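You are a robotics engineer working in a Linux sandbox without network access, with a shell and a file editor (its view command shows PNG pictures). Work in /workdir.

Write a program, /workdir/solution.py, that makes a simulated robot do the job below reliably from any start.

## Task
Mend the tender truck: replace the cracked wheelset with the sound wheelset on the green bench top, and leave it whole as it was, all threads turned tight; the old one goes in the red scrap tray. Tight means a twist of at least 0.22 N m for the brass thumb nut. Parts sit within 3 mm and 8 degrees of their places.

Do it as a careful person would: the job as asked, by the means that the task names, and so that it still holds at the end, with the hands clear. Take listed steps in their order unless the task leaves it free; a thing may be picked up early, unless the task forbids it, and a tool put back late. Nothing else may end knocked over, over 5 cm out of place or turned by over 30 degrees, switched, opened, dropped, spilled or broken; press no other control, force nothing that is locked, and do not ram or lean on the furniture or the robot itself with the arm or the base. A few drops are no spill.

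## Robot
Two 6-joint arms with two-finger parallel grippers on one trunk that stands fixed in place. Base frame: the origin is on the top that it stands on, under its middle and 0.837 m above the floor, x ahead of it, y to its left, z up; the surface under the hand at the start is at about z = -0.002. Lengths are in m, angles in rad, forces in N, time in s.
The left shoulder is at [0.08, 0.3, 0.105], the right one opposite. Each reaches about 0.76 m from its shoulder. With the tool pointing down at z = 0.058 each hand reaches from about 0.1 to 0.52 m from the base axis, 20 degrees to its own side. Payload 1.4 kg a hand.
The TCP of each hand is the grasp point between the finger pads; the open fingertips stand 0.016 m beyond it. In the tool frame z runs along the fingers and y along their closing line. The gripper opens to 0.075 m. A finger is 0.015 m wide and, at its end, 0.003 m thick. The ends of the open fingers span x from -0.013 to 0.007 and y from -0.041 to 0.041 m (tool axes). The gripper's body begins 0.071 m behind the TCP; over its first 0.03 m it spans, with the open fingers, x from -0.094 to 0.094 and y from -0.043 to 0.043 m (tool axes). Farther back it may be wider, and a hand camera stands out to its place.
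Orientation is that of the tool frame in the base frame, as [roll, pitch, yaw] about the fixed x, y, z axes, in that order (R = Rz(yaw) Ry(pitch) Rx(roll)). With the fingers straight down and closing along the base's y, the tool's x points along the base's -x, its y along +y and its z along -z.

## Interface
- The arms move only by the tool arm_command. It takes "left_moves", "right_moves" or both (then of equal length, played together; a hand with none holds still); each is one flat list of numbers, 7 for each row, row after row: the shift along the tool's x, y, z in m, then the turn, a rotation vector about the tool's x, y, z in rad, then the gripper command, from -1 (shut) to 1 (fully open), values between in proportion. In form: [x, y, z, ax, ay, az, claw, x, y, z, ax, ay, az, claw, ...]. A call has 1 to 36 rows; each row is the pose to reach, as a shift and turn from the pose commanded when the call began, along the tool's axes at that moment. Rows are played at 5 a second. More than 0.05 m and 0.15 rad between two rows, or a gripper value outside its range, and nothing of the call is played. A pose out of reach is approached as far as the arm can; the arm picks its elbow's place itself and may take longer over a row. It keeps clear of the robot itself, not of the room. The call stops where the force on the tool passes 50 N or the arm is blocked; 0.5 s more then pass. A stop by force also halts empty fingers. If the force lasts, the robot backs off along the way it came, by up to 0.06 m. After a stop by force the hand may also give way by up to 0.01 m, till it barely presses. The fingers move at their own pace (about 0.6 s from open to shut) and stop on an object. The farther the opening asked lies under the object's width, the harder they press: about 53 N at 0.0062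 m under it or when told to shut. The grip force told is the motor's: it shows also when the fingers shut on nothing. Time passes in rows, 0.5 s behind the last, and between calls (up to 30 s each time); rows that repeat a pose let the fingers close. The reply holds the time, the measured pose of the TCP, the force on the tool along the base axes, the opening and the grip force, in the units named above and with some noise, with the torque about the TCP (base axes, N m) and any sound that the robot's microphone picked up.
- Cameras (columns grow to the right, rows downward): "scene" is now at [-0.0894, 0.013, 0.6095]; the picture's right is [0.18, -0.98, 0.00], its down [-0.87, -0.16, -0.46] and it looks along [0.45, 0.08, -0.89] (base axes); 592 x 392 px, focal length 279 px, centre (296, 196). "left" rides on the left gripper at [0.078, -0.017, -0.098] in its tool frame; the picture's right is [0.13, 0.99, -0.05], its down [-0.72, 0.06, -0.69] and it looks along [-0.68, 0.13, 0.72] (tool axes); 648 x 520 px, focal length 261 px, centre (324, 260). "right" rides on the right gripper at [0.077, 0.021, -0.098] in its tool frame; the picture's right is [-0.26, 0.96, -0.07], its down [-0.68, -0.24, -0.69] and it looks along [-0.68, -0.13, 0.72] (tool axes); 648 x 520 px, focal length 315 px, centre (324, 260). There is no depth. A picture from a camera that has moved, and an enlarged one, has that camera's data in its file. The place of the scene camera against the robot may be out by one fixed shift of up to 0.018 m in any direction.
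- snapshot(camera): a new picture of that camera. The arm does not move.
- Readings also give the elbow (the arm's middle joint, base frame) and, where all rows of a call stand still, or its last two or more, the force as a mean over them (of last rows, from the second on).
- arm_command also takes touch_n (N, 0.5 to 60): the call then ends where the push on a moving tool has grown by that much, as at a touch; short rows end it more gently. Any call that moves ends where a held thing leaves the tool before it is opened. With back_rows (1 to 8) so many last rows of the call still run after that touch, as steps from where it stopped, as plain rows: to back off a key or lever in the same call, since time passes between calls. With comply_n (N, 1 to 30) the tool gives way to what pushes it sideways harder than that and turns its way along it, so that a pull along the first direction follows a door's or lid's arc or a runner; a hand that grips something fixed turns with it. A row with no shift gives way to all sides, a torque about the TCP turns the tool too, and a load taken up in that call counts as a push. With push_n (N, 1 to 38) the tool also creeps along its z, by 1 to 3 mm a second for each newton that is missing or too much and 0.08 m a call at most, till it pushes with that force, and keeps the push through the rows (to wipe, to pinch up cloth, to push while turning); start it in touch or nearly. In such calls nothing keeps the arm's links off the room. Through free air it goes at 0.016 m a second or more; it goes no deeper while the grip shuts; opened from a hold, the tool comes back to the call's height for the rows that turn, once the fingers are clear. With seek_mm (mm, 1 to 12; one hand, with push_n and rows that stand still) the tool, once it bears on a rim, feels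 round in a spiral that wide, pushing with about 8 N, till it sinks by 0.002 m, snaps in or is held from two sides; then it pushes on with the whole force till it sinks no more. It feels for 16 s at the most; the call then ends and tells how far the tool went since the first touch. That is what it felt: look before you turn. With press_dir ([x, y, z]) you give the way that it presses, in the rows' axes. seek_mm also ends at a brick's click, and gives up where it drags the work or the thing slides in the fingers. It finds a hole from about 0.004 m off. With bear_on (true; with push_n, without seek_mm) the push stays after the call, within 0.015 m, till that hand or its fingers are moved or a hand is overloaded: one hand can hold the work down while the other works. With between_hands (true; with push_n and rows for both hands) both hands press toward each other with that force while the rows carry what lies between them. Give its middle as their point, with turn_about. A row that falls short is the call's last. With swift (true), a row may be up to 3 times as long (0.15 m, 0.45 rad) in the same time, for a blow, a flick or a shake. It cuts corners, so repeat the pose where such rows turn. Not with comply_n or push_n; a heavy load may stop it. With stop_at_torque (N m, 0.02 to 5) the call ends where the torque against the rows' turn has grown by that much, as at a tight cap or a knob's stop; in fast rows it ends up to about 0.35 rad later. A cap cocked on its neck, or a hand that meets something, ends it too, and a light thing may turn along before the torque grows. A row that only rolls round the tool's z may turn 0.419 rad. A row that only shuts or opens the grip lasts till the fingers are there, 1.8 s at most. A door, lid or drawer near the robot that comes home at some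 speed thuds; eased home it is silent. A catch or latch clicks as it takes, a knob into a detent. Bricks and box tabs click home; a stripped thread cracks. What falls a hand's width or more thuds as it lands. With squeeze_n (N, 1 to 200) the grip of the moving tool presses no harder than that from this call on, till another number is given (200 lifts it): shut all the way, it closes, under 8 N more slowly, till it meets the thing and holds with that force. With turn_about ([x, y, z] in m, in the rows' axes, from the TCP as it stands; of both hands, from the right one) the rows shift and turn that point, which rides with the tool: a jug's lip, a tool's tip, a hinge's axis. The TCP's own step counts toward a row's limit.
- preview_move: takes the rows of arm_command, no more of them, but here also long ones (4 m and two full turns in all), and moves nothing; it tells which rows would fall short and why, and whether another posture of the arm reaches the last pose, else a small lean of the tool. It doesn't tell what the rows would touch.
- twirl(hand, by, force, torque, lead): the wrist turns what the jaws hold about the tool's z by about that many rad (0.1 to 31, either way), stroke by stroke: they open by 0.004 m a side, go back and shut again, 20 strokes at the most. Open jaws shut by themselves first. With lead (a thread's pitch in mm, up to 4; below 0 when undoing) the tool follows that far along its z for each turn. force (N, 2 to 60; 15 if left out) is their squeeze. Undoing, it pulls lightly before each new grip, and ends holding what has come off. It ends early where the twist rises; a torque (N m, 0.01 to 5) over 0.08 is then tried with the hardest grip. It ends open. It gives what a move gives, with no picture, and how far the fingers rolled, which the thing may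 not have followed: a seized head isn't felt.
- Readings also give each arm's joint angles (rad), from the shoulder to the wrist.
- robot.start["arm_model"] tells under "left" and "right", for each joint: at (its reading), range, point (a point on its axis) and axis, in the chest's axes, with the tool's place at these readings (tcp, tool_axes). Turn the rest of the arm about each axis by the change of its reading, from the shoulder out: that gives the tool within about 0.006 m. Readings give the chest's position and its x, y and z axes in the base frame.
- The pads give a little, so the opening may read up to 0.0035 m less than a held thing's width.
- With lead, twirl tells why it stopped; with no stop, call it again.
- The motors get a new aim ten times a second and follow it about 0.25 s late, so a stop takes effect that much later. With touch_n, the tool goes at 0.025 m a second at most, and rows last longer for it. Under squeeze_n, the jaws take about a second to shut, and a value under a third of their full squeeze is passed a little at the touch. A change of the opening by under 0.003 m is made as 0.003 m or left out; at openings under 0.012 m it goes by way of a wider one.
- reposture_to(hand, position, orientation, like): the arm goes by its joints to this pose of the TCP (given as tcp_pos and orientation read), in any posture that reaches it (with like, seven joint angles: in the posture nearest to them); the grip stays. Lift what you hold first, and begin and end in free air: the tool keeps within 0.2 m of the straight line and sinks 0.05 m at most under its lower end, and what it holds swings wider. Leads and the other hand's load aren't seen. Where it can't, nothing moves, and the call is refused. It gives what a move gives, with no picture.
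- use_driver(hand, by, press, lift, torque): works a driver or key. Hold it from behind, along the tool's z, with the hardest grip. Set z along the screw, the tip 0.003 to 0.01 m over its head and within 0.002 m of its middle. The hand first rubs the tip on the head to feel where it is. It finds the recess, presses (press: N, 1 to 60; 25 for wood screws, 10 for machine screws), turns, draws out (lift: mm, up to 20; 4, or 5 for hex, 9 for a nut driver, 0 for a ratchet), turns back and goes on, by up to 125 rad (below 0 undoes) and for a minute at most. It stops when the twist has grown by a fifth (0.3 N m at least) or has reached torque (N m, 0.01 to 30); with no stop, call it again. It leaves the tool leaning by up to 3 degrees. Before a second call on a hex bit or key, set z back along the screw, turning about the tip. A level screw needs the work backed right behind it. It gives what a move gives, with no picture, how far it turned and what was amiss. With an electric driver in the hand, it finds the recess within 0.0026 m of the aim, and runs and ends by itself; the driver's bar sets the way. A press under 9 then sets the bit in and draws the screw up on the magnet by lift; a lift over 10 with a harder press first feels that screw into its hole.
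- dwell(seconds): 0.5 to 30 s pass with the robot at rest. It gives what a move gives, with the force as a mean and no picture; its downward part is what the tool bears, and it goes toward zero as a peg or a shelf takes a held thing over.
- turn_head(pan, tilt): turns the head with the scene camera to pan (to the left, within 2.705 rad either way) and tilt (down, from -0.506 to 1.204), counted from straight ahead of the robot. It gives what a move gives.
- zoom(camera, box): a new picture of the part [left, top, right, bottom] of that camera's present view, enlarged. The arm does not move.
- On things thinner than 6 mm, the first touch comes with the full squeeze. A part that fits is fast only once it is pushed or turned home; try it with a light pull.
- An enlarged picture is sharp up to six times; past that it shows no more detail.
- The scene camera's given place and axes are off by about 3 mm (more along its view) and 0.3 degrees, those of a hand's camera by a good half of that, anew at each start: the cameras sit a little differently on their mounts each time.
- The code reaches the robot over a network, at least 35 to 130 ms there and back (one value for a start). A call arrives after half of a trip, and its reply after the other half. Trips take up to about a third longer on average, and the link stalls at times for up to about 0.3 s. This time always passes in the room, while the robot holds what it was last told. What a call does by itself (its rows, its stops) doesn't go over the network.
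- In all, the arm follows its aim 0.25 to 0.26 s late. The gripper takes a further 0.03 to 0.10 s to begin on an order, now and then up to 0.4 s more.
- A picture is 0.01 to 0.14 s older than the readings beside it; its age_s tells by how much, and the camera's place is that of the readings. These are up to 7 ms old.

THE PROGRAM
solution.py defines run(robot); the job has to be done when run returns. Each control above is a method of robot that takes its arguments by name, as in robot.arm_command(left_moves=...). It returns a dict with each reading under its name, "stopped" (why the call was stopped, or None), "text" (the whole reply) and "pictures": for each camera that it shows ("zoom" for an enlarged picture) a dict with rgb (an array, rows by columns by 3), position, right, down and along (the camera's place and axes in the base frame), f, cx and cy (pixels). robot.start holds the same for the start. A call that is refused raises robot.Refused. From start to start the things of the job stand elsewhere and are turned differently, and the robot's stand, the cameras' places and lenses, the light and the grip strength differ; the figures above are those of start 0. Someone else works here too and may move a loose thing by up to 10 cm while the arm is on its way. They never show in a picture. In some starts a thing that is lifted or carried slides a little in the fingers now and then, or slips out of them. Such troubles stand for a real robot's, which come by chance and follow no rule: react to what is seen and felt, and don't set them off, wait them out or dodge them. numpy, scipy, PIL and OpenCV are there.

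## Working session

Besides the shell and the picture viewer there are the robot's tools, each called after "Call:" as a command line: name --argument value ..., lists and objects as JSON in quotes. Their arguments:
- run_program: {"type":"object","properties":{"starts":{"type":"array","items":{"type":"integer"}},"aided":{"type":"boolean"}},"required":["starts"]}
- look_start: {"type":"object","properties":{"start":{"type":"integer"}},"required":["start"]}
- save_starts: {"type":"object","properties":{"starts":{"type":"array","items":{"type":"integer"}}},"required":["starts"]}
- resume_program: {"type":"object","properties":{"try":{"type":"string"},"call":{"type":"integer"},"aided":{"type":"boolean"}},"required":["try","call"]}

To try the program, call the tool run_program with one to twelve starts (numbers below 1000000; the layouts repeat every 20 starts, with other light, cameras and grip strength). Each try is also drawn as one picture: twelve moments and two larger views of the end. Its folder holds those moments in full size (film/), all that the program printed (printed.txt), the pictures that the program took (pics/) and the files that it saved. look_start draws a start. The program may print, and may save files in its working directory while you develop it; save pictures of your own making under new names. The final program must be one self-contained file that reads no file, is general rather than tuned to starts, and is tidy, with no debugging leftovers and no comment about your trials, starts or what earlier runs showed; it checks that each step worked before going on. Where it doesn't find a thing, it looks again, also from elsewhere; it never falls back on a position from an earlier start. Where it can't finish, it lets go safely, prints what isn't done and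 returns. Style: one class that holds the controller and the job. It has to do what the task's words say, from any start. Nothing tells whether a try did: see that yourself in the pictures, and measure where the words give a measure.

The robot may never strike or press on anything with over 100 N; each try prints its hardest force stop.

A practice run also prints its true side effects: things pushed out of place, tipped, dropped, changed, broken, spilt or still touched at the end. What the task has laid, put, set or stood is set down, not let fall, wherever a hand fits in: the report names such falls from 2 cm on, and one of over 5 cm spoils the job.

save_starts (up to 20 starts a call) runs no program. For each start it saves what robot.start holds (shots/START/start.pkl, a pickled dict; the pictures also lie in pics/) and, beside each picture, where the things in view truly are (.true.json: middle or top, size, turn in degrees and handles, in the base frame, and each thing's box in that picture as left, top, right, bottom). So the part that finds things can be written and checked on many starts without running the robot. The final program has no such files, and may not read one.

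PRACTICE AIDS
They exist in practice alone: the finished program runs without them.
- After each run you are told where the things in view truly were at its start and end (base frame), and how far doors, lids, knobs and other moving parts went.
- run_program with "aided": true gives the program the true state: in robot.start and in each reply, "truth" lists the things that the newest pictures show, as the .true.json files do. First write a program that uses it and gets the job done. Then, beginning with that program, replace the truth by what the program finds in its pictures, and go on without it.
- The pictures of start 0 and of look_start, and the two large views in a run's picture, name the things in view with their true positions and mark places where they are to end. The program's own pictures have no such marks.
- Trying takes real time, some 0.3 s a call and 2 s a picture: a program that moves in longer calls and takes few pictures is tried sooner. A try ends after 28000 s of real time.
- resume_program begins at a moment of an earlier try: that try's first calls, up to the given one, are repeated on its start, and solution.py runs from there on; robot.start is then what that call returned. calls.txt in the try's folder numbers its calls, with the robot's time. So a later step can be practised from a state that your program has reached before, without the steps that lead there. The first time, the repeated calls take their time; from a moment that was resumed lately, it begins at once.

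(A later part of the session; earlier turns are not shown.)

```bash
cd /workdir && ls -la dev && wc -l dev/*.py && cat dev/build.py dev/p1_geom.py
```

```text
total 389888
drwxr-xr-x 2 agent agent     4096 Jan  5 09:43 .
drwxr-xr-x 7 agent agent     4096 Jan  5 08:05 ..
-rw-r--r-- 1 agent agent   863886 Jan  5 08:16 a.png
-rw-r--r-- 1 agent agent     2780 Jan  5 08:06 base0.py
-rw-r--r-- 1 agent agent     4283 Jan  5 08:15 base1.py
-rw-r--r-- 1 agent agent 41429670 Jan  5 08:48 bench.pkl
-rw-r--r-- 1 agent agent      848 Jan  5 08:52 bench.py
-rw-r--r-- 1 agent agent      748 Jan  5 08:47 bench_make.py
-rw-r--r-- 1 agent agent      336 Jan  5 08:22 build.py
-rw-r--r-- 1 agent agent     9052 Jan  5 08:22 cal.py
-rw-r--r-- 1 agent agent 87395622 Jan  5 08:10 cal1.pkl
-rw-r--r-- 1 agent agent     1286 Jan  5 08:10 cal1.py
-rw-r--r-- 1 agent agent 87397794 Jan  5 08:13 cal2.pkl
-rw-r--r-- 1 agent agent     1089 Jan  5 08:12 cal2.py
-rw-r--r-- 1 agent agent 87399342 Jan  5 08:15 cal3.pkl
-rw-r--r-- 1 agent agent     1634 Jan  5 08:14 cal3.py
-rw-r--r-- 1 agent agent 87408310 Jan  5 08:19 cal4.pkl
-rw-r--r-- 1 agent agent     2078 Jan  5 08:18 cal4.py
-rw-r--r-- 1 agent agent     4369 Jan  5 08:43 dbg.py
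-rw-r--r-- 1 agent agent     1414 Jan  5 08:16 fin0.py
-rw-r--r-- 1 agent agent     1172 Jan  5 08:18 fin1.py
-rw-r--r-- 1 agent agent     2502 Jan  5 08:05 kin.py
-rw-r--r-- 1 agent agent  2130731 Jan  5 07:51 m0.png
-rw-r--r-- 1 agent agent  2184936 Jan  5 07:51 m12.png
-rw-r--r-- 1 agent agent   692447 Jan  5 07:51 m18.png
-rw-r--r-- 1 agent agent  2019744 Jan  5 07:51 m6.png
-rw-r--r-- 1 agent agent      679 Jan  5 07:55 mont.py
-rwxr-xr-x 1 agent agent      100 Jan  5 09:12 o.sh
-rw-r--r-- 1 agent agent    10208 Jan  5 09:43 p1_geom.py
-rw-r--r-- 1 agent agent     4780 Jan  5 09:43 p1_more.py
-rw-r--r-- 1 agent agent     7933 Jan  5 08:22 p1_old.py
-rw-r--r-- 1 agent agent     5446 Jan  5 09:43 p1_shapes.py
-rw-r--r-- 1 agent agent     8445 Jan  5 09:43 p2_find.py
-rw-r--r-- 1 agent agent    13864 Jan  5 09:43 p2_vision.py
-rw-r--r-- 1 agent agent     4245 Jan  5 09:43 p3_motion.py
-rw-r--r-- 1 agent agent    10985 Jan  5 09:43 p4_job.py
-rw-r--r-- 1 agent agent     1742 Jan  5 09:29 replay.py
-rw-r--r-- 1 agent agent    57965 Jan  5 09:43 sol.py
-rw-r--r-- 1 agent agent     1872 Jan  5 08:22 t1.py
-rw-r--r-- 1 agent agent      930 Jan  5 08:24 t2.py
-rw-r--r-- 1 agent agent      497 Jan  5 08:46 t3.py
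-rw-r--r-- 1 agent agent     1430 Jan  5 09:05 t4.py
-rw-r--r-- 1 agent agent      604 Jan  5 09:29 t5.py
-rw-r--r-- 1 agent agent     1971 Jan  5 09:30 t6.py
-rw-r--r-- 1 agent agent      636 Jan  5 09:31 t7.py
-rw-r--r-- 1 agent agent      917 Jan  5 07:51 table.py
-rw-r--r-- 1 agent agent     1133 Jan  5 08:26 x1.py
-rw-r--r-- 1 agent agent     1396 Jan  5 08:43 x2.py
-rw-r--r-- 1 agent agent     1208 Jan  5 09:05 x3.py
-rw-r--r-- 1 agent agent     2116 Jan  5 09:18 x4.py
-rw-r--r-- 1 agent agent      754 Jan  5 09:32 x5.py
    48 dev/base0.py
    79 dev/base1.py
    14 dev/bench.py
    14 dev/bench_make.py
     7 dev/build.py
   140 dev/cal.py
    20 dev/cal1.py
    20 dev/cal2.py
    25 dev/cal3.py
    36 dev/cal4.py
    68 dev/dbg.py
    21 dev/fin0.py
    17 dev/fin1.py
    53 dev/kin.py
    13 dev/mont.py
   250 dev/p1_geom.py
   102 dev/p1_more.py
   185 dev/p1_old.py
   104 dev/p1_shapes.py
   153 dev/p2_find.py
   254 dev/p2_vision.py
    83 dev/p3_motion.py
   215 dev/p4_job.py
    35 dev/replay.py
  1160 dev/sol.py
    27 dev/t1.py
    15 dev/t2.py
     9 dev/t3.py
    27 dev/t4.py
     9 dev/t5.py
    35 dev/t6.py
    13 dev/t7.py
    19 dev/table.py
    23 dev/x1.py
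    30 dev/x2.py
    22 dev/x3.py
    33 dev/x4.py
    12 dev/x5.py
  3390 total
import sys,os
os.chdir('/workdir/dev')
r=lambda f:open(f).read() if os.path.exists(f) else ''
s=r('p1_geom.py').replace('#SHAPES\n',r('p1_shapes.py'))+r('p1_more.py')+r('p2_vision.py')+r('p2_find.py')+r('p3_motion.py')+r('p4_job.py')
open('sol.py','w').write(s)
for f in sys.argv[1:]: s+='\n\n'+r(f)
open('../solution.py','w').write(s)
"""Mend the tender truck: swap its cracked wheelset for the sound one.

The parts are tracked by fitting edge models to the cameras' pictures. One Kalman filter holds
their poses, their common size, and the errors of the arms' readings and of the camera mounts.
"""
from itertools import product
from types import SimpleNamespace

import cv2
import numpy as np
from scipy.spatial import ConvexHull, cKDTree
from scipy.spatial.transform import Rotation

MM = 1e-3
DEG = np.pi / 180
UP = np.array([0.0, 0.0, 1.0])
HANDS = ("left", "right")
SIDES = (-1, 1)
FINGERTIP = 0.016
DEAD_BANDS = np.array([3.5, 8, -12, 11, 5, 5]) * 1e-3
STROKE = 2.4
CELL = 0.0025
BENCH_GRID = np.stack(np.meshgrid(np.arange(0, 0.6, CELL), np.arange(-0.6, 0.6, CELL), 0,
                                  indexing="ij"), axis=-1)[:, :, 0]


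# ---------------------------------------------------------------- poses (4 x 4 matrices)

def pose(shift=(0, 0, 0), turn=(0, 0, 0)):
    """The pose with this origin and this rotation vector or matrix."""
    result = np.eye(4)
    result[:3, :3] = turn if np.ndim(turn) == 2 else cv2.Rodrigues(np.array(turn, float))[0]
    result[:3, 3] = shift
    return result


def inverse(frame):
    return pose(-frame[:3, :3].T @ frame[:3, 3], frame[:3, :3].T)


def carry(frame, points):
    return np.asarray(points) @ frame[:3, :3].T + frame[:3, 3]


def turn_of(frame):
    return Rotation.from_matrix(frame[:3, :3]).as_rotvec()


def angle_between(first, second):
    return np.linalg.norm(turn_of(first @ inverse(second)))


def doubt(shift, turn):
    """Six standard deviations, from millimetres and degrees (one for all axes, or three)."""
    return np.r_[np.ones(3) * shift * MM, np.ones(3) * turn * DEG] + 1e-6


def raised(frame, height):
    return pose(height * UP) @ frame


def between(start, end, share):
    turn = pose(turn=share * turn_of(end @ inverse(start))) @ start
    return pose(start[:3, 3] + share * (end - start)[:3, 3], turn[:3, :3])


def grip_pose(tips, heading, tilt=0.0):
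    """The tool pose with the fingertips at a point, facing a heading and tilted forward."""
    upright = pose(tips, heading * UP) @ pose(turn=(0, np.pi - tilt, 0))
    return upright @ pose((0, 0, -FINGERTIP))


def heading_of(frame, axis=0):
    return np.arctan2(frame[1, axis], frame[0, axis])


def unit(vectors):
    return vectors / np.maximum(np.linalg.norm(vectors, axis=-1, keepdims=True), 1e-12)


# ---------------------------------------------------------------- shapes (convex solids, in mm)

def solid(corners=None, edges=(), drum=None):
    """A convex solid: its bounding planes, its edge samples and, if round, its axis and radius."""
    planes = [] if corners is None else [np.unique(ConvexHull(corners).equations.round(6), axis=0)]
    return SimpleNamespace(planes=planes, edges=np.vstack([np.zeros((0, 6)), *edges]),
                           drums=[drum] if drum else [])


def union(*solids):
    return SimpleNamespace(planes=[p for s in solids for p in s.planes],
                           edges=np.vstack([s.edges for s in solids]),
                           drums=[d for s in solids for d in s.drums])


def line(start, end):
    """Samples of a straight edge: each row is a point and the step to the next one."""
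    start, end = np.asarray(start, float), np.asarray(end, float)
    count = 1 + int(np.linalg.norm(end - start) / np.pi)
    step = (end - start) / count
    points = start + np.outer(np.arange(count) + 0.5, step)
    return np.hstack([points, np.tile(step, (count, 1))])


def spokes(axis, radius, count):
    first = unit(np.cross(axis, [0.6, 0.7, 0.3]))
    second = np.cross(unit(axis), first)
    angle = np.arange(count)[:, None] * 2 * np.pi / count
    return radius * (np.cos(angle) * first + np.sin(angle) * second)


def circle(middle, radius, axis=UP):
    rim = spokes(axis, radius, max(14, int(2 * radius)))
    return np.hstack([rim + middle, np.cross(unit(axis), rim) * 2 * np.pi / len(rim)])


def loop(corners):
    return [line(a, b) for a, b in zip(corners, np.roll(corners, 1, 0))]


def prism(polygon, axis, low, high):
    below, above = (np.insert(np.array(polygon, float), axis, level, 1) for level in (low, high))
    return solid(np.vstack([below, above]), [*loop(below), *loop(above), *map(line, below, above)])


def box(x0, x1, y0, y1, z0, z1):
    return prism([(x0, y0), (x1, y0), (x1, y1), (x0, y1)], 2, z0, z1)


def cylinder(start, end, radius):
    start, end = np.asarray(start, float), np.asarray(end, float)
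    rim = spokes(end - start, radius, 20)
    return solid(np.vstack([start + rim, end + rim]),
                 [circle(middle, radius, end - start) for middle in (start, end)],
                 (start, end, radius))


def bare(shape):
    """The shape without its edges: it only hides what lies behind it."""
    return SimpleNamespace(planes=shape.planes, edges=shape.edges[:0], drums=[])


def slab(x0, x1, y0, y1, z0, z1):
    """A box of which only the top face stands out."""
    top = loop([(x0, y0, z1), (x1, y0, z1), (x1, y1, z1), (x0, y1, z1)])
    return union(bare(box(x0, x1, y0, y1, z0, z1)), solid(edges=top))


def peg(x, radius, tip_radius, height):
    return union(cylinder((x, 0, 0), (x, 0, height - 1.8), radius),
                 solid(edges=[circle((x, 0, height), tip_radius)]))


def edges_seen_from(shape, eye):
    """The sharp edges of a shape and the outlines of its round solids."""
    edges = [shape.edges]
    for start, end, radius in shape.drums:
        axis = unit(end - start)
        out = eye - start - axis * ((eye - start) @ axis)
        cosine = radius / max(np.linalg.norm(out), 1e-9)
        if cosine < 1:
            for side in (-1, 1):
                spoke = cosine * unit(out) + side * np.sqrt(1 - cosine**2) * np.cross(axis, unit(out))
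                edges.append(line(start + radius * spoke, end + radius * spoke))
    return np.vstack(edges)


def hidden_by(shape, points, eye, margin):
    """Which points the shape, grown by the margin, hides from the eye."""
    hidden = np.zeros(len(points), bool)
    for planes in shape.planes:
        depth = points @ planes[:, :3].T + planes[:, 3] - margin
        rate = (eye - points) @ planes[:, :3].T
        crossing = -depth / np.where(np.abs(rate) < 1e-9, 1e-9, rate)
        enter = np.where(rate <= -1e-9, crossing, 0).max(1).clip(0)
        hidden |= enter < np.where(rate > -1e-9, crossing, 1).min(1).clip(None, 1)
    return hidden


#SHAPES

# ---------------------------------------------------------------- pictures

def camera_pose(picture):
    axes = np.c_[picture["right"], picture["down"], picture["along"]]
    return pose(picture["position"], Rotation.from_matrix(axes).as_matrix())


def project(picture, points):
    """Pixel indices of points that are given in the camera's axes."""
    centre = np.array([picture["cx"], picture["cy"]]) - 0.5
    return centre + picture["f"] * points[..., :2] / np.maximum(points[..., 2:], 1e-3)


def edge_peaks(image, pixels, normals, reach):
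    """Offsets and strengths of the colour steps along each normal."""
    offsets = np.arange(-reach - 2, reach + 3)
    grid = pixels[:, None] + offsets[:, None] * normals[:, None]
    along = (normals[:, ::-1] * [-1, 1])[:, None]
    profile = sum(cv2.remap(image, (grid + k * along).astype(np.float32), None, cv2.INTER_CUBIC,
                            borderMode=cv2.BORDER_REPLICATE) for k in (-1.2, 0, 1.2)) / 3
    slope = np.linalg.norm(profile[:, 2:] - profile[:, :-2], axis=2) / 2
    before, here, after = slope[:, :-2], slope[:, 1:-1], slope[:, 2:]
    peak = (here > before) & (here >= after)
    peak &= here > 0.35 * cv2.dilate(slope, np.ones((1, 7), np.uint8))[:, 1:-1]
    fraction = 0.5 * (after - before) / np.maximum(2 * here - before - after, 1e-6)
    return offsets[2:-2] + np.where(peak, fraction, 0), peak * here


def nearest_edges(image, pixels, normals, tolerance):
    """For each sample: the offset of its edge, the trust in it, and whether it is a close hit."""
    offsets, slopes = edge_peaks(image, pixels, normals, int(3 * tolerance + 1))
    trust = np.clip((slopes - 3) / 12, 0, 1) / (1 + (offsets / tolerance) ** 2) ** 2
    hit = np.clip((slopes - 2.5) / 4, 0, 1) * np.exp(-0.5 * (offsets / 0.9) ** 2)
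    best = np.arange(len(pixels)), trust.argmax(1)
    return offsets[best], trust[best], hit.max(1)


def unrivalled(pixels, normals, lengths, offsets):
    """Which of the found steps lie nearer to their own sample than to a parallel edge."""
    found = pixels + offsets[:, None] * normals
    rivals = cKDTree(pixels).query(found, k=list(range(1, min(6, len(pixels)) + 1)))[1]
    apart = found[:, None] - pixels[rivals]
    across = np.abs((apart * normals[rivals]).sum(2))
    beside = np.linalg.norm(apart, axis=2) < 0.6 * lengths[rivals] + across
    parallel = np.abs((normals[:, None] * normals[rivals]).sum(2)) > 0.9
    return ~(beside & parallel & (across < np.abs(offsets)[:, None] - 0.3)).any(1)


def edge_maps(image):
    """For each of eight directions, how far each pixel is from an edge that faces that way."""
    smooth = cv2.GaussianBlur(image, (0, 0), 0.8)
    gx, gy = (cv2.Sobel(smooth, cv2.CV_32F, *order) for order in ((1, 0), (0, 1)))
    edges = cv2.Canny(gx.astype(np.int16), gy.astype(np.int16), 22, 48, L2gradient=True) > 0
    facing = np.arctan2(2 * (gx * gy).sum(2), (gx * gx - gy * gy).sum(2))
    maps = []
    for k in range(8):
        alike = edges & (np.cos(facing - k * np.pi / 4) > np.cos(40 * DEG))
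        maps.append(cv2.distanceTransform((~alike).astype(np.uint8), cv2.DIST_L2, 3))
    return np.minimum(maps, 200)


def edge_support(maps, pixels, normals, weights, spread):
    """How well each of many placings of the same samples lies on edges."""
    direction = np.round(np.arctan2(normals[:, 1], normals[:, 0]) * 8 / np.pi).astype(int) % 8
    height, width = maps.shape[1:]
    column, row = np.moveaxis(np.int32(pixels + 0.5), -1, 0)
    inside = (column >= 0) & (column < width) & (row >= 0) & (row < height)
    distances = maps.take((direction * height + row) * width + column, mode="clip")
    return np.where(inside, np.exp(-0.5 * (distances / spread) ** 2), 0.25) @ weights / weights.sum()
```

```bash
cd /workdir/dev && cat p1_shapes.py p1_more.py
```

```text
# The kit's proportions; its true size is measured. The origin of the truck is the
# foot of the stud, with x along the truck. A wheelset's axle lies along its y.
KEEPER_THICKNESS, KEEPER_WIDTH = 9, 46
NUT_HEIGHT, NUT_WIDTH = 15, 26
STUD_HEIGHT, DOWEL_HEIGHT = 19.4, 6.6
THREAD_TOP, PITCH = 15.4, 1
AXLE_X, AXLE_Z = 54, -5.4
FLANGE_RADIUS, WHEEL_INSIDE, WHEEL_OUTSIDE = 24.8, 28.9, 42
JIG_DEPTH = 55.5
SPARE_HEIGHT = 29

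WHEELSET = union(
    cylinder((0, -WHEEL_INSIDE, 0), (0, WHEEL_INSIDE, 0), 3),
    *[cylinder((0, side * inner, 0), (0, side * outer, 0), radius) for side in SIDES
      for inner, outer, radius in ((WHEEL_INSIDE, 31.9, FLANGE_RADIUS), (31.9, WHEEL_OUTSIDE, 22),
                                   (WHEEL_OUTSIDE, 43.9, 4.9))])
SHAPES = {
    "jig": union(
        box(-114.7, 114.7, -49.8, 49.8, 0, 7.3),
        *[box(end * 88.7, end * 99.7, -25.7, 25.7, 7.3, 19.1) for end in SIDES],
        *[box(end * 70.2, end * 87.8, side * 25.7, side * 36.7, 7.3, 17.1)
          for end in SIDES for side in SIDES]),
    "truck": union(
        box(-88, 88, -25, 25, -48.2, -40),
        slab(-26, 26, -17, 17, -40, 0),
        *[slab(-48.8, 48.8, side * 17, side * 25, -9, 0) for side in SIDES],
        *[slab(end * 59.2, end * 71, side * 17, side * 25, -9, 0) for end in SIDES for side in SIDES],
        *[bare(prism([(-87, -40), (87, -40), (75, -9), (-75, -9)], 1, side * 17, side * 25))
          for side in SIDES],
        *[solid(edges=loop([(-20, y, -32), (20, y, -32), (20, y, -10), (-20, y, -10)]))
          for y in (-25, 25)],
        peg(0, 3, 2, STUD_HEIGHT), peg(-20, 2.5, 1.4, DOWEL_HEIGHT), peg(20, 2.5, 1.4, DOWEL_HEIGHT)),
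    "keeper": union(
        box(-70, 70, -KEEPER_WIDTH / 2, KEEPER_WIDTH / 2, 0, KEEPER_THICKNESS),
        solid(edges=[circle((x, 0, KEEPER_THICKNESS), radius)
                     for x, radius in ((-20, 2.75), (0, 3.3), (20, 2.75))])),
    "nut": union(cylinder((0, 0, 3), (0, 0, NUT_HEIGHT), NUT_WIDTH / 2),
                 solid(edges=[circle((0, 0, z), 2.9) for z in (0, NUT_HEIGHT)])),
    "cracked": WHEELSET,
    "sound": WHEELSET,
    "spare": WHEELSET,
    "holder": union(*[box(side * 4, side * 35, -22, 22, 0, 34) for side in SIDES]),
}

# The robot's own parts. Of the plates that the arms stand on, the head sees the upper rim of the
# far sides and the foot of the near sides against the bench.
PLATE_RIMS, PLATE_FEET = (
    solid(edges=[line((xa, side * ya, 0), (xb, side * yb, 0))
                 for side in SIDES for xa, ya, xb, yb in edges])
    for edges in (((102.5, 190, 102.5, 260), (17, 408.6, 70, 408.6)),
                  ((16, 190, 16, 408), (17, 189.3, 102, 189.3))))


def gripper_shape(gap):
    """The gripper in the tool frame; its edges are the fingers' outline in the hand's camera."""
    tip = [(6, 0, 16), (-6, 0, 16), (6, 3, 16), (-6, 3, 16),
           (7, 0, -15), (-30, 0, -15), (7, 8, -15), (-30, 8, -15)]
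    shank = [*tip[4:], (7, 0, -55), (7, 25, -55), (-60, 0, -55), (-60, 20, -55)]
    slide = [(x, y, z) for x in (-92, 7) for y in (0, 25) for z in (-55, -78)]
    outline = [((5, 0, 15.5), (-4, 0, 15.5)), ((-9.3, 0, 12), (-32.9, 0, -20)),
               ((6.5, 3.1, 10), (6.5, 7.5, -14)), ((6.5, 9.5, -18), (6.5, 22.8, -50))]
    out = np.array([0, gap / MM / 2, 0])
    fingers = []
    for side in SIDES:
        fingers += [solid((piece + out) * [1, side, 1]) for piece in (tip, shank, slide)]
        fingers.append(solid(edges=[line(*(ends + out) * [1, side, 1]) for ends in outline]))
    reach = max(45, out[1] + 26)
    return union(*fingers, bare(box(-92, 2, -reach, reach, -100, -69)))


def gripper_underside(gap):
    """Points of the gripper, other than its fingertips, that come near to what lies below."""
    half = gap / MM / 2
    backs = [(-17 - 43 * k, side * (half + 20 * k), -55 * k)
             for k in np.linspace(0, 1, 7) for side in SIDES]
    slides = [(x, y, -55) for x in np.linspace(-94, 7, 9) for y in np.linspace(-1, 1, 9) * (half + 26)]
    camera = [(x, y, -80) for x in (60, 80, 105) for y in (-40, -20, 0, 20, 40)]
    return np.array(backs + slides + camera) * MM


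# For each part: where the fingertips take it, its width there, the headings of the grip, how far
# it has to go straight up from its seat, the room it takes up, and how it lies on the bench.
WHEELSET_HANDLING = SimpleNamespace(
    tips=[(0, side * 35.5, 11) for side in SIDES], width=13, headings=(0, 180), lift=12,
    spine=[(0, -32, 0), (0, 32, 0)], height=FLANGE_RADIUS, turns=range(0, 180, 6),
    play=doubt((2, 2, 2.5), (1, 0, 3)))
HANDLING = {
    "nut": SimpleNamespace(
        tips=[(0, 0, 3.5)], width=NUT_WIDTH, headings=range(0, 360, 30), lift=7,
        spine=[(0, 0, 0)], height=0, turns=[0], play=doubt((2, 2, 0.5), (0.3, 0.3, 0))),
    "keeper": SimpleNamespace(
        tips=[(0, 0, 2)], width=KEEPER_WIDTH, headings=(0, 180), lift=22,
        spine=[(-52, 0, 0), (0, 0, 0), (52, 0, 0)], height=0, turns=range(0, 180, 3),
        play=doubt((2, 2, 0.5), (0.3, 0.3, 2))),
    "cracked": WHEELSET_HANDLING,
    "spare": WHEELSET_HANDLING,
}

# How far a part may shift between two looks, in the fingers or in its seat.
HELD_PLAY = doubt(1, 1.5)
SEAT_PLAY = {"truck": doubt((0.5, 0.7, 0.3), (0.4, 0.1, 0.3)),
             "nut": doubt((0.2, 0.2, 0.7), (0.3, 0.3, 0)), "keeper": doubt(0.2, (0.1, 0.1, 0.5)),
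             **dict.fromkeys(("cracked", "sound", "spare"), doubt((0.3, 2, 0.3), (0.3, 0, 0.6)))}



def zoom_box(picture, middle, width):
    """The pixel box of this width in metres round a point in the camera's axes, if it is smaller."""
    whole = np.array(picture["rgb"].shape[1::-1])
    share = max(picture["f"] * width / max(middle[2], 0.01) / whole[0], 1 / 6)
    if share > 0.9:
        return None
    corner = np.clip(project(picture, middle) - share * whole / 2, 0, (1 - share) * whole)
    return [int(value) for value in (*corner, *(corner + share * whole))]


def colour_masks(rgb):
    """Which pixels are of the green bench, of something red, and of wood or brass."""
    red, green, blue = np.moveaxis(cv2.GaussianBlur(rgb.astype(np.float32), (0, 0), 0.8) + 4, 2, 0)
    scarlet = (red > 1.8 * green) & (blue > 0.65 * green) & (red > 1.5 * blue)
    return SimpleNamespace(green=(green > 1.08 * red) & (green > 0.97 * blue), red=scarlet,
                           warm=(red > 0.97 * green) & (red > 1.1 * blue))


def room_within(mask):
    """How far each cell of the bench grid is from the mask's border, specks aside."""
    mask = cv2.morphologyEx(np.uint8(mask), cv2.MORPH_CLOSE, np.ones((5, 5), np.uint8))
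    return CELL * cv2.distanceTransform(mask, cv2.DIST_L2, 3)


def grid_values(grid, points):
    cells = np.round((points - BENCH_GRID[0, 0])[..., :2] / CELL).astype(int)
    return grid[tuple(np.moveaxis(cells.clip(0, np.array(grid.shape) - 1), -1, 0))]


def matrix_root(cov):
    values, vectors = np.linalg.eigh(cov)
    return vectors * np.sqrt(values.clip(0))


# ---------------------------------------------------------------- the arms' joints

def joint_chain(model, chest):
    used = np.linalg.norm(model["axis"], axis=1) > 0.5
    axes = Rotation.from_matrix(np.transpose(model["tool_axes"])).as_matrix()
    return SimpleNamespace(used=used, rest=np.array(model["at"])[used],
                           limits=np.array(model["range"])[used],
                           points=np.add(model["point"], chest)[used],
                           axes=unit(np.array(model["axis"])[used]),
                           tool=pose(np.add(model["tcp"], chest), axes))


def forward(chain, angles):
    """The tool's pose and the joints' points and axes at these angles."""
    frame, points, axes = pose(), [], []
    for point, axis, angle in zip(chain.points, chain.axes, angles - chain.rest):
        points.append(carry(frame, point))
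        axes.append(frame[:3, :3] @ axis)
        turn = pose(turn=axis * angle)
        turn[:3, 3] = point - turn[:3, :3] @ point
        frame = frame @ turn
    return frame @ chain.tool, np.array(points), np.array(axes)


def joint_angles(chain, target, margin=0.035):
    """The angles that reach a pose this far within the joints' limits, or None."""
    angles = chain.rest.copy()
    out = target[:3, 3] - chain.points[0]
    bearing = np.arctan2(out[1], out[0])
    heading = np.arctan2(-target[0, 1], target[1, 1]) - bearing
    angles[0] = bearing * chain.axes[0, 2]
    angles[-1] = np.arctan2(np.sin(heading), np.cos(heading)) * chain.axes[-1, 2]
    for _ in range(15):
        angles = np.clip(angles, chain.limits[:, 0] + margin, chain.limits[:, 1] - margin)
        tool, points, axes = forward(chain, angles)
        error = np.r_[target[:3, 3] - tool[:3, 3], 0.3 * turn_of(target @ inverse(tool))]
        if np.linalg.norm(error) < 0.3 * MM:
            return angles
        rates = np.hstack([np.cross(axes, tool[:3, 3] - points), 0.3 * axes])
        step = rates @ np.linalg.solve(rates.T @ rates + 1e-5 * np.eye(6), error)
        angles = angles + step * min(1, 0.5 / np.abs(step).max())
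    return None


def strain(chain, targets):
    """A rough cost of these poses for an arm; infinite where they are plainly out of its reach."""
    x, y, _ = np.moveaxis(targets[..., :3, 3] - chain.points[0], -1, 0)
    reach = np.hypot(x, y)
    roll = np.abs(np.angle((targets[..., 1, 1] - 1j * targets[..., 0, 1]) / (x + 1j * y)))
    cost = (roll / 1.5) ** 4 + ((reach - 0.31) / 0.15) ** 2
    return np.where((roll < 2.3) & (reach > 0.12) & (reach < 0.66), cost, np.inf)


def claw_for(gap):
    return min(gap / 0.0375 - 1, 1)


def arm_shape(arm, angles):
    """The arm's links and its camera bracket in the base frame."""
    tool, joints, _ = forward(arm.chain, np.array(angles)[arm.chain.used])
    palm, root = carry(tool, [(-0.044, 0, -0.09), (-0.02, 0, -0.125)])
    lens, back = carry(tool @ arm.mount, [(0, 0, 0.005), (0, 0, -0.035)])
    links = [(joints[1], joints[2], 45), (joints[2], joints[3], 50), (joints[3], joints[4], 50),
             (joints[5], joints[3], 50), (palm, joints[5], 34), (root, back, 12), (lens, back, 20)]
    return union(*[solid(np.vstack([end / MM + spokes(b - a, radius, 8) for end in (a, b)]))
                   for a, b, radius in links])
```

```bash
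cd /workdir/dev && cat p2_vision.py
```

```text
class TruckMender:
    """The controller and the job."""

    def __init__(self, robot):
        self.robot = robot
        self.reading = robot.start
        self.random = np.random.default_rng(0)
        self.frames = {}
        self.scale = 1.0
        self.cov = np.array([[0.06**2]])
        self.lenses = dict(robot.start["pictures"])
        self.arms = {}
        self.bare_room = self.low_room = None
        self.seats = {"truck": (0, 0, JIG_DEPTH), "nut": (0, 0, KEEPER_THICKNESS), "keeper": (0, 0, 0),
                      "cracked": (AXLE_X, 0, AXLE_Z), "sound": (-AXLE_X, 0, AXLE_Z)}
        self.place("plates", pose(), None, doubt(0, 0), PLATE_RIMS)
        self.place("bench", pose((0, 0, -4 * MM)), None, doubt((0, 0, 4), 0), PLATE_FEET)
        for hand in HANDS:
            read = self.read_pose(hand)
            mount = inverse(read) @ camera_pose(self.lenses[hand])
            chain = joint_chain(robot.start["arm_model"][hand], robot.start["chest position"])
            self.arms[hand] = SimpleNamespace(chain=chain, mount=mount, read=read, aim=read, claw=1.0)
            self.place(hand, read, None, doubt(6, 2.5))
            self.place(hand + " camera", mount, hand, doubt(1.8, 0.17))
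            self.place(hand + " arm", pose(), None, doubt(0, 0))

    # ------------------------------------------------------------ the belief

    def place(self, name, frame, parent, deviation, shape=None):
        """Put a thing at a pose in its parent's frame, forgetting what was known of it."""
        if name in self.frames:
            slot = self.frames[name].slot
        else:
            slot = slice(len(self.cov), len(self.cov) + 6)
            self.cov = np.pad(self.cov, (0, 6))
        self.frames[name] = SimpleNamespace(pose=frame, parent=parent, slot=slot,
                                            shape=SHAPES.get(name, shape))
        self.cov[slot] = self.cov[:, slot] = 0
        self.loosen(name, deviation)

    def loosen(self, name, deviation):
        slot = self.frames[name].slot
        self.cov[slot, slot] += np.diag(deviation**2)

    def attach(self, name, parent, deviation):
        """Let a thing ride with another parent from where it is."""
        self.place(name, self.relative(name, parent), parent, deviation)

    def seat(self, name, play=1):
        """Take a thing to be in its seat."""
        parent = "jig" if name == "truck" else "truck"
        self.place(name, pose(np.multiply(self.seats[name], MM)), parent, play * SEAT_PLAY[name])

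    def relative(self, name, parent):
        frame = inverse(self.world(parent)) @ self.world(name)
        return pose(frame[:3, 3] * MM / self.size(parent), frame[:3, :3])

    def size(self, name):
        """Metres for each unit of a thing's shape."""
        return MM * self.scale if name in SHAPES else MM

    def lineage(self, name):
        return [] if name is None else [name] + self.lineage(self.frames[name].parent)

    def world(self, name):
        if name is None:
            return pose()
        frame = self.frames[name]
        shift = frame.pose[:3, 3] * self.size(frame.parent) / MM
        return self.world(frame.parent) @ pose(shift, frame.pose[:3, :3])

    def spot(self, name, point=(0, 0, 0), turn=(0, 0, 0)):
        """The pose in the base frame of a place on a thing."""
        return self.world(name) @ pose(np.multiply(point, self.size(name)), turn)

    def belief(self):
        frames = {name: SimpleNamespace(**vars(frame)) for name, frame in self.frames.items()}
        return SimpleNamespace(frames=frames, scale=self.scale, cov=self.cov.copy())

    def adopt(self, belief, change=None):
        """Take up a belief, altered by a change of the filter's state."""
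        change = np.zeros(len(belief.cov)) if change is None else change
        self.scale, self.cov = belief.scale * np.exp(change[0]), belief.cov.copy()
        self.frames = {name: SimpleNamespace(**vars(f)) for name, f in belief.frames.items()}
        for frame in self.frames.values():
            shift, turn = change[frame.slot].reshape(2, 3)
            frame.pose = pose(frame.pose[:3, 3] + shift, (pose(turn=turn) @ frame.pose)[:3, :3])

    def read_pose(self, hand):
        turn = Rotation.from_euler("xyz", self.reading[hand + "_orientation"])
        return pose(self.reading[hand + "_tcp_pos"], turn.as_matrix())

    def follow(self, hand, read):
        """Move the believed hand along with its reading; the reading's error drifts on the way."""
        arm, frame = self.arms[hand], self.frames[hand]
        shift, turn = read[:3, 3] - arm.read[:3, 3], read @ inverse(arm.read)
        frame.pose = pose(frame.pose[:3, 3] + shift, (turn @ frame.pose)[:3, :3])
        far, angle = np.linalg.norm(shift), np.linalg.norm(turn_of(turn))
        lean = np.linalg.norm(read[:3, 2] - arm.read[:3, 2])
        play = min(1, 0.15 + 200 * far + 30 * angle)
        self.loosen(hand, doubt(0.7 * play + 20 * far + 2 * angle + 5 * lean,
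                                0.2 * play + 4 * far + 0.3 * angle + 1.5 * lean))
        arm.read = read

    # ------------------------------------------------------------ seeing

    def view(self, camera, middle=None, width=None):
        """Take a picture; with a point and a width in metres, an enlarged one of that place."""
        eye = camera + " camera"
        window = None
        if middle is not None:
            window = zoom_box(self.lenses[camera], carry(inverse(self.world(eye)), middle), width)
        if window:
            picture = self.robot.zoom(camera=camera, box=window)["pictures"]["zoom"]
        else:
            picture = self.robot.snapshot(camera=camera)["pictures"][camera]
        if camera in HANDS:
            self.follow(camera, camera_pose(picture) @ inverse(self.arms[camera].mount))
        for hand, arm in self.arms.items():
            self.frames[hand].shape = gripper_shape(self.reading[hand + "_finger_gap"])
            self.frames[hand + " arm"].shape = arm_shape(arm, self.reading[hand + "_joint angles"])
        return SimpleNamespace(camera=camera, eye=eye, picture=picture,
                               image=picture["rgb"].astype(np.float32))

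    def outline(self, view, names):
        """The edge samples of these things that the view should show."""
        camera = self.world(view.eye)
        points, steps, owners = [], [], []
        for name in names:
            frame, size = self.world(name), self.size(name)
            eye = carry(inverse(frame), camera[:3, 3]) / size
            edges = edges_seen_from(self.frames[name].shape, eye) * size
            points.append(carry(frame, edges[:, :3]))
            steps.append(edges[:, 3:] @ frame[:3, :3].T)
            owners += [name] * len(edges)
        points, steps = np.vstack(points), np.vstack(steps)
        local = carry(inverse(camera), points)
        pixels = project(view.picture, local)
        tangents = project(view.picture, local + steps @ camera[:3, :3]) - pixels
        lengths = np.linalg.norm(tangents, axis=1)
        limits = np.array(view.image.shape[1::-1]) - 5
        shown = np.flatnonzero((local[:, 2] > 0.02) & (lengths > 0.2)
                               & ((pixels > 4) & (pixels < limits)).all(1))
        owners = np.array(owners)
        shown = shown[~self.hidden(view, points[shown], owners[shown])]
        return SimpleNamespace(points=points[shown], local=local[shown], pixels=pixels[shown],
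                               normals=unit(tangents[shown])[:, ::-1] * [1, -1],
                               lengths=lengths[shown], weights=np.minimum(lengths[shown] / 5, 1),
                               owners=owners[shown])

    def hidden(self, view, points, owners=None):
        """Which points lie behind a known thing or a part of the robot."""
        eye = self.world(view.eye)[:3, 3]
        hidden = np.zeros(len(points), bool)
        for name, frame in self.frames.items():
            if frame.shape and name != view.camera + " arm":
                back, size = inverse(self.world(name)), self.size(name)
                margin = -0.2 if name in SHAPES else 1.5 if name == view.camera else 4
                rows = ~hidden & ((owners != name) | (name not in HANDS))
                hidden[rows] = hidden_by(frame.shape, carry(back, points[rows]) / size,
                                         carry(back, eye) / size, margin)
        return hidden

    def jacobian(self, view, samples):
        """How the samples' pixels move with the filter's state: samples by 2 by state."""
        local = samples.local
        slope = np.concatenate([np.tile(np.eye(2), (len(local), 1, 1)),
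                                -(local[:, :2] / local[:, 2:])[..., None]], axis=2)
        slope = slope * (view.picture["f"] / local[:, 2:, None]) @ self.world(view.eye)[:3, :3].T
        result = np.zeros((len(local), 2, len(self.cov)))
        movers = [(view.eye, slice(None), -1)]
        movers += [(name, samples.owners == name, 1) for name in set(samples.owners)]
        for mover, rows, sign in movers:
            for name in self.lineage(mover):
                frame = self.frames[name]
                axes = sign * self.world(frame.parent)[:3, :3]
                lever = (samples.points[rows] - self.world(name)[:3, 3])[:, None]
                result[rows, :, frame.slot] += np.concatenate(
                    [slope[rows] @ axes, np.cross(lever, slope[rows]) @ axes], axis=2)
                if name in SHAPES:
                    result[rows, :, 0] = (slope[rows] * lever).sum(2)
        return result

    def search(self, view, names, cov):
        """The change of state, within this uncertainty, that best lays the things on edges."""
        samples = self.outline(view, names)
        if len(samples.points) < 12:
            return np.zeros(len(cov))
        some = self.random.permutation(len(samples.points))[:400]
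        pixels, normals, weights = samples.pixels[some], samples.normals[some], samples.weights[some]
        root = matrix_root(cov)
        motion = self.jacobian(view, samples)[some] @ root
        across = np.einsum("ni,nij->nj", normals, motion)
        modes = np.linalg.svd(across, full_matrices=False)[2][:12].T
        motion, across = np.float32(motion @ modes), across @ modes
        blur = np.percentile(np.linalg.norm(across, axis=1), 95)
        if blur < 1.2:
            return np.zeros(len(cov))

        def settle(guess):
            for tolerance in np.minimum((3, 2.5, 2, 1.5, 1.2), blur):
                offsets, trust, _ = nearest_edges(view.image, pixels + motion @ guess, normals, tolerance)
                weighted = across.T * trust * weights / (2 * tolerance) ** 2
                guess = guess + np.linalg.solve(weighted @ across + np.eye(len(guess)),
                                                weighted @ offsets - guess)
            hits = nearest_edges(view.image, pixels + motion @ guess, normals, 1)[2]
            return hits @ weights / weights.sum() - 0.003 * guess @ guess, tuple(guess)

        maps, sway = edge_maps(view.image), np.percentile(np.abs(across), 90, axis=0) + 1e-6
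        leaders, step, spread = np.zeros((1, len(sway))), 1.2 * np.minimum(1, 4 * sway / blur), blur / 4
        for _ in range(2 + int(1.5 * np.log2(blur))):
            spread = max(spread, 1.3)
            guesses = self.random.choice(leaders, 1000) + step * self.random.normal(size=(1000, len(sway)))
            guesses = np.vstack([leaders, guesses])
            placings = np.float32(pixels) + np.tensordot(np.float32(guesses), motion, (1, 2))
            scores = edge_support(maps, placings, normals, weights, spread) - 0.002 * (guesses**2).sum(1)
            leaders = []
            while len(leaders) < 12 and np.isfinite(scores.max()):
                leaders.append(guesses[scores.argmax()])
                scores[np.linalg.norm((guesses - leaders[-1]) * sway, axis=1) < 2.5 * spread] = -np.inf
            step, spread = np.minimum(1.2 * spread / sway, 0.5), 0.75 * spread
        return root @ modes @ max(map(settle, [np.zeros(len(sway)), *leaders[:8]]))[1]

    def fit(self, views, names):
        """Update the belief from these views; tell for each thing what share of its edges is hit."""
        prior = self.belief()
        root, cov = matrix_root(prior.cov), prior.cov
        change = np.zeros(len(cov))
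        for count, newest in enumerate(views, 1):
            for width in (1, 0.4):
                change = change + self.search(newest, names, width**2 * cov)
                self.adopt(prior, change)
            for tolerance in (2, 1.4, 1, 0.8):
                self.adopt(prior, change)
                information, pull, tally = np.eye(len(cov)), np.zeros(len(cov)), []
                for view in views[:count]:
                    samples = self.outline(view, names)
                    if len(samples.points) < 6:
                        continue
                    offsets, trust, hits = nearest_edges(view.image, samples.pixels, samples.normals, tolerance)
                    trust *= unrivalled(samples.pixels, samples.normals, samples.lengths, offsets)
                    across = np.einsum("ni,nij->nj", samples.normals, self.jacobian(view, samples))
                    weighted = (across @ root).T * trust * samples.weights / (1.6 * tolerance) ** 2
                    information += weighted @ across @ root
                    pull += weighted @ (offsets + across @ change)
                    tally.append((samples, hits))
                change = root @ np.linalg.solve(information, pull)
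            cov = root @ np.linalg.solve(information, root.T)
            self.adopt(prior, change)
        self.cov = cov
        return {name: sum((s.weights * hits) @ (s.owners == name) for s, hits in tally)
                / max(sum(s.weights @ (s.owners == name) for s, _ in tally), 10) for name in names}
```

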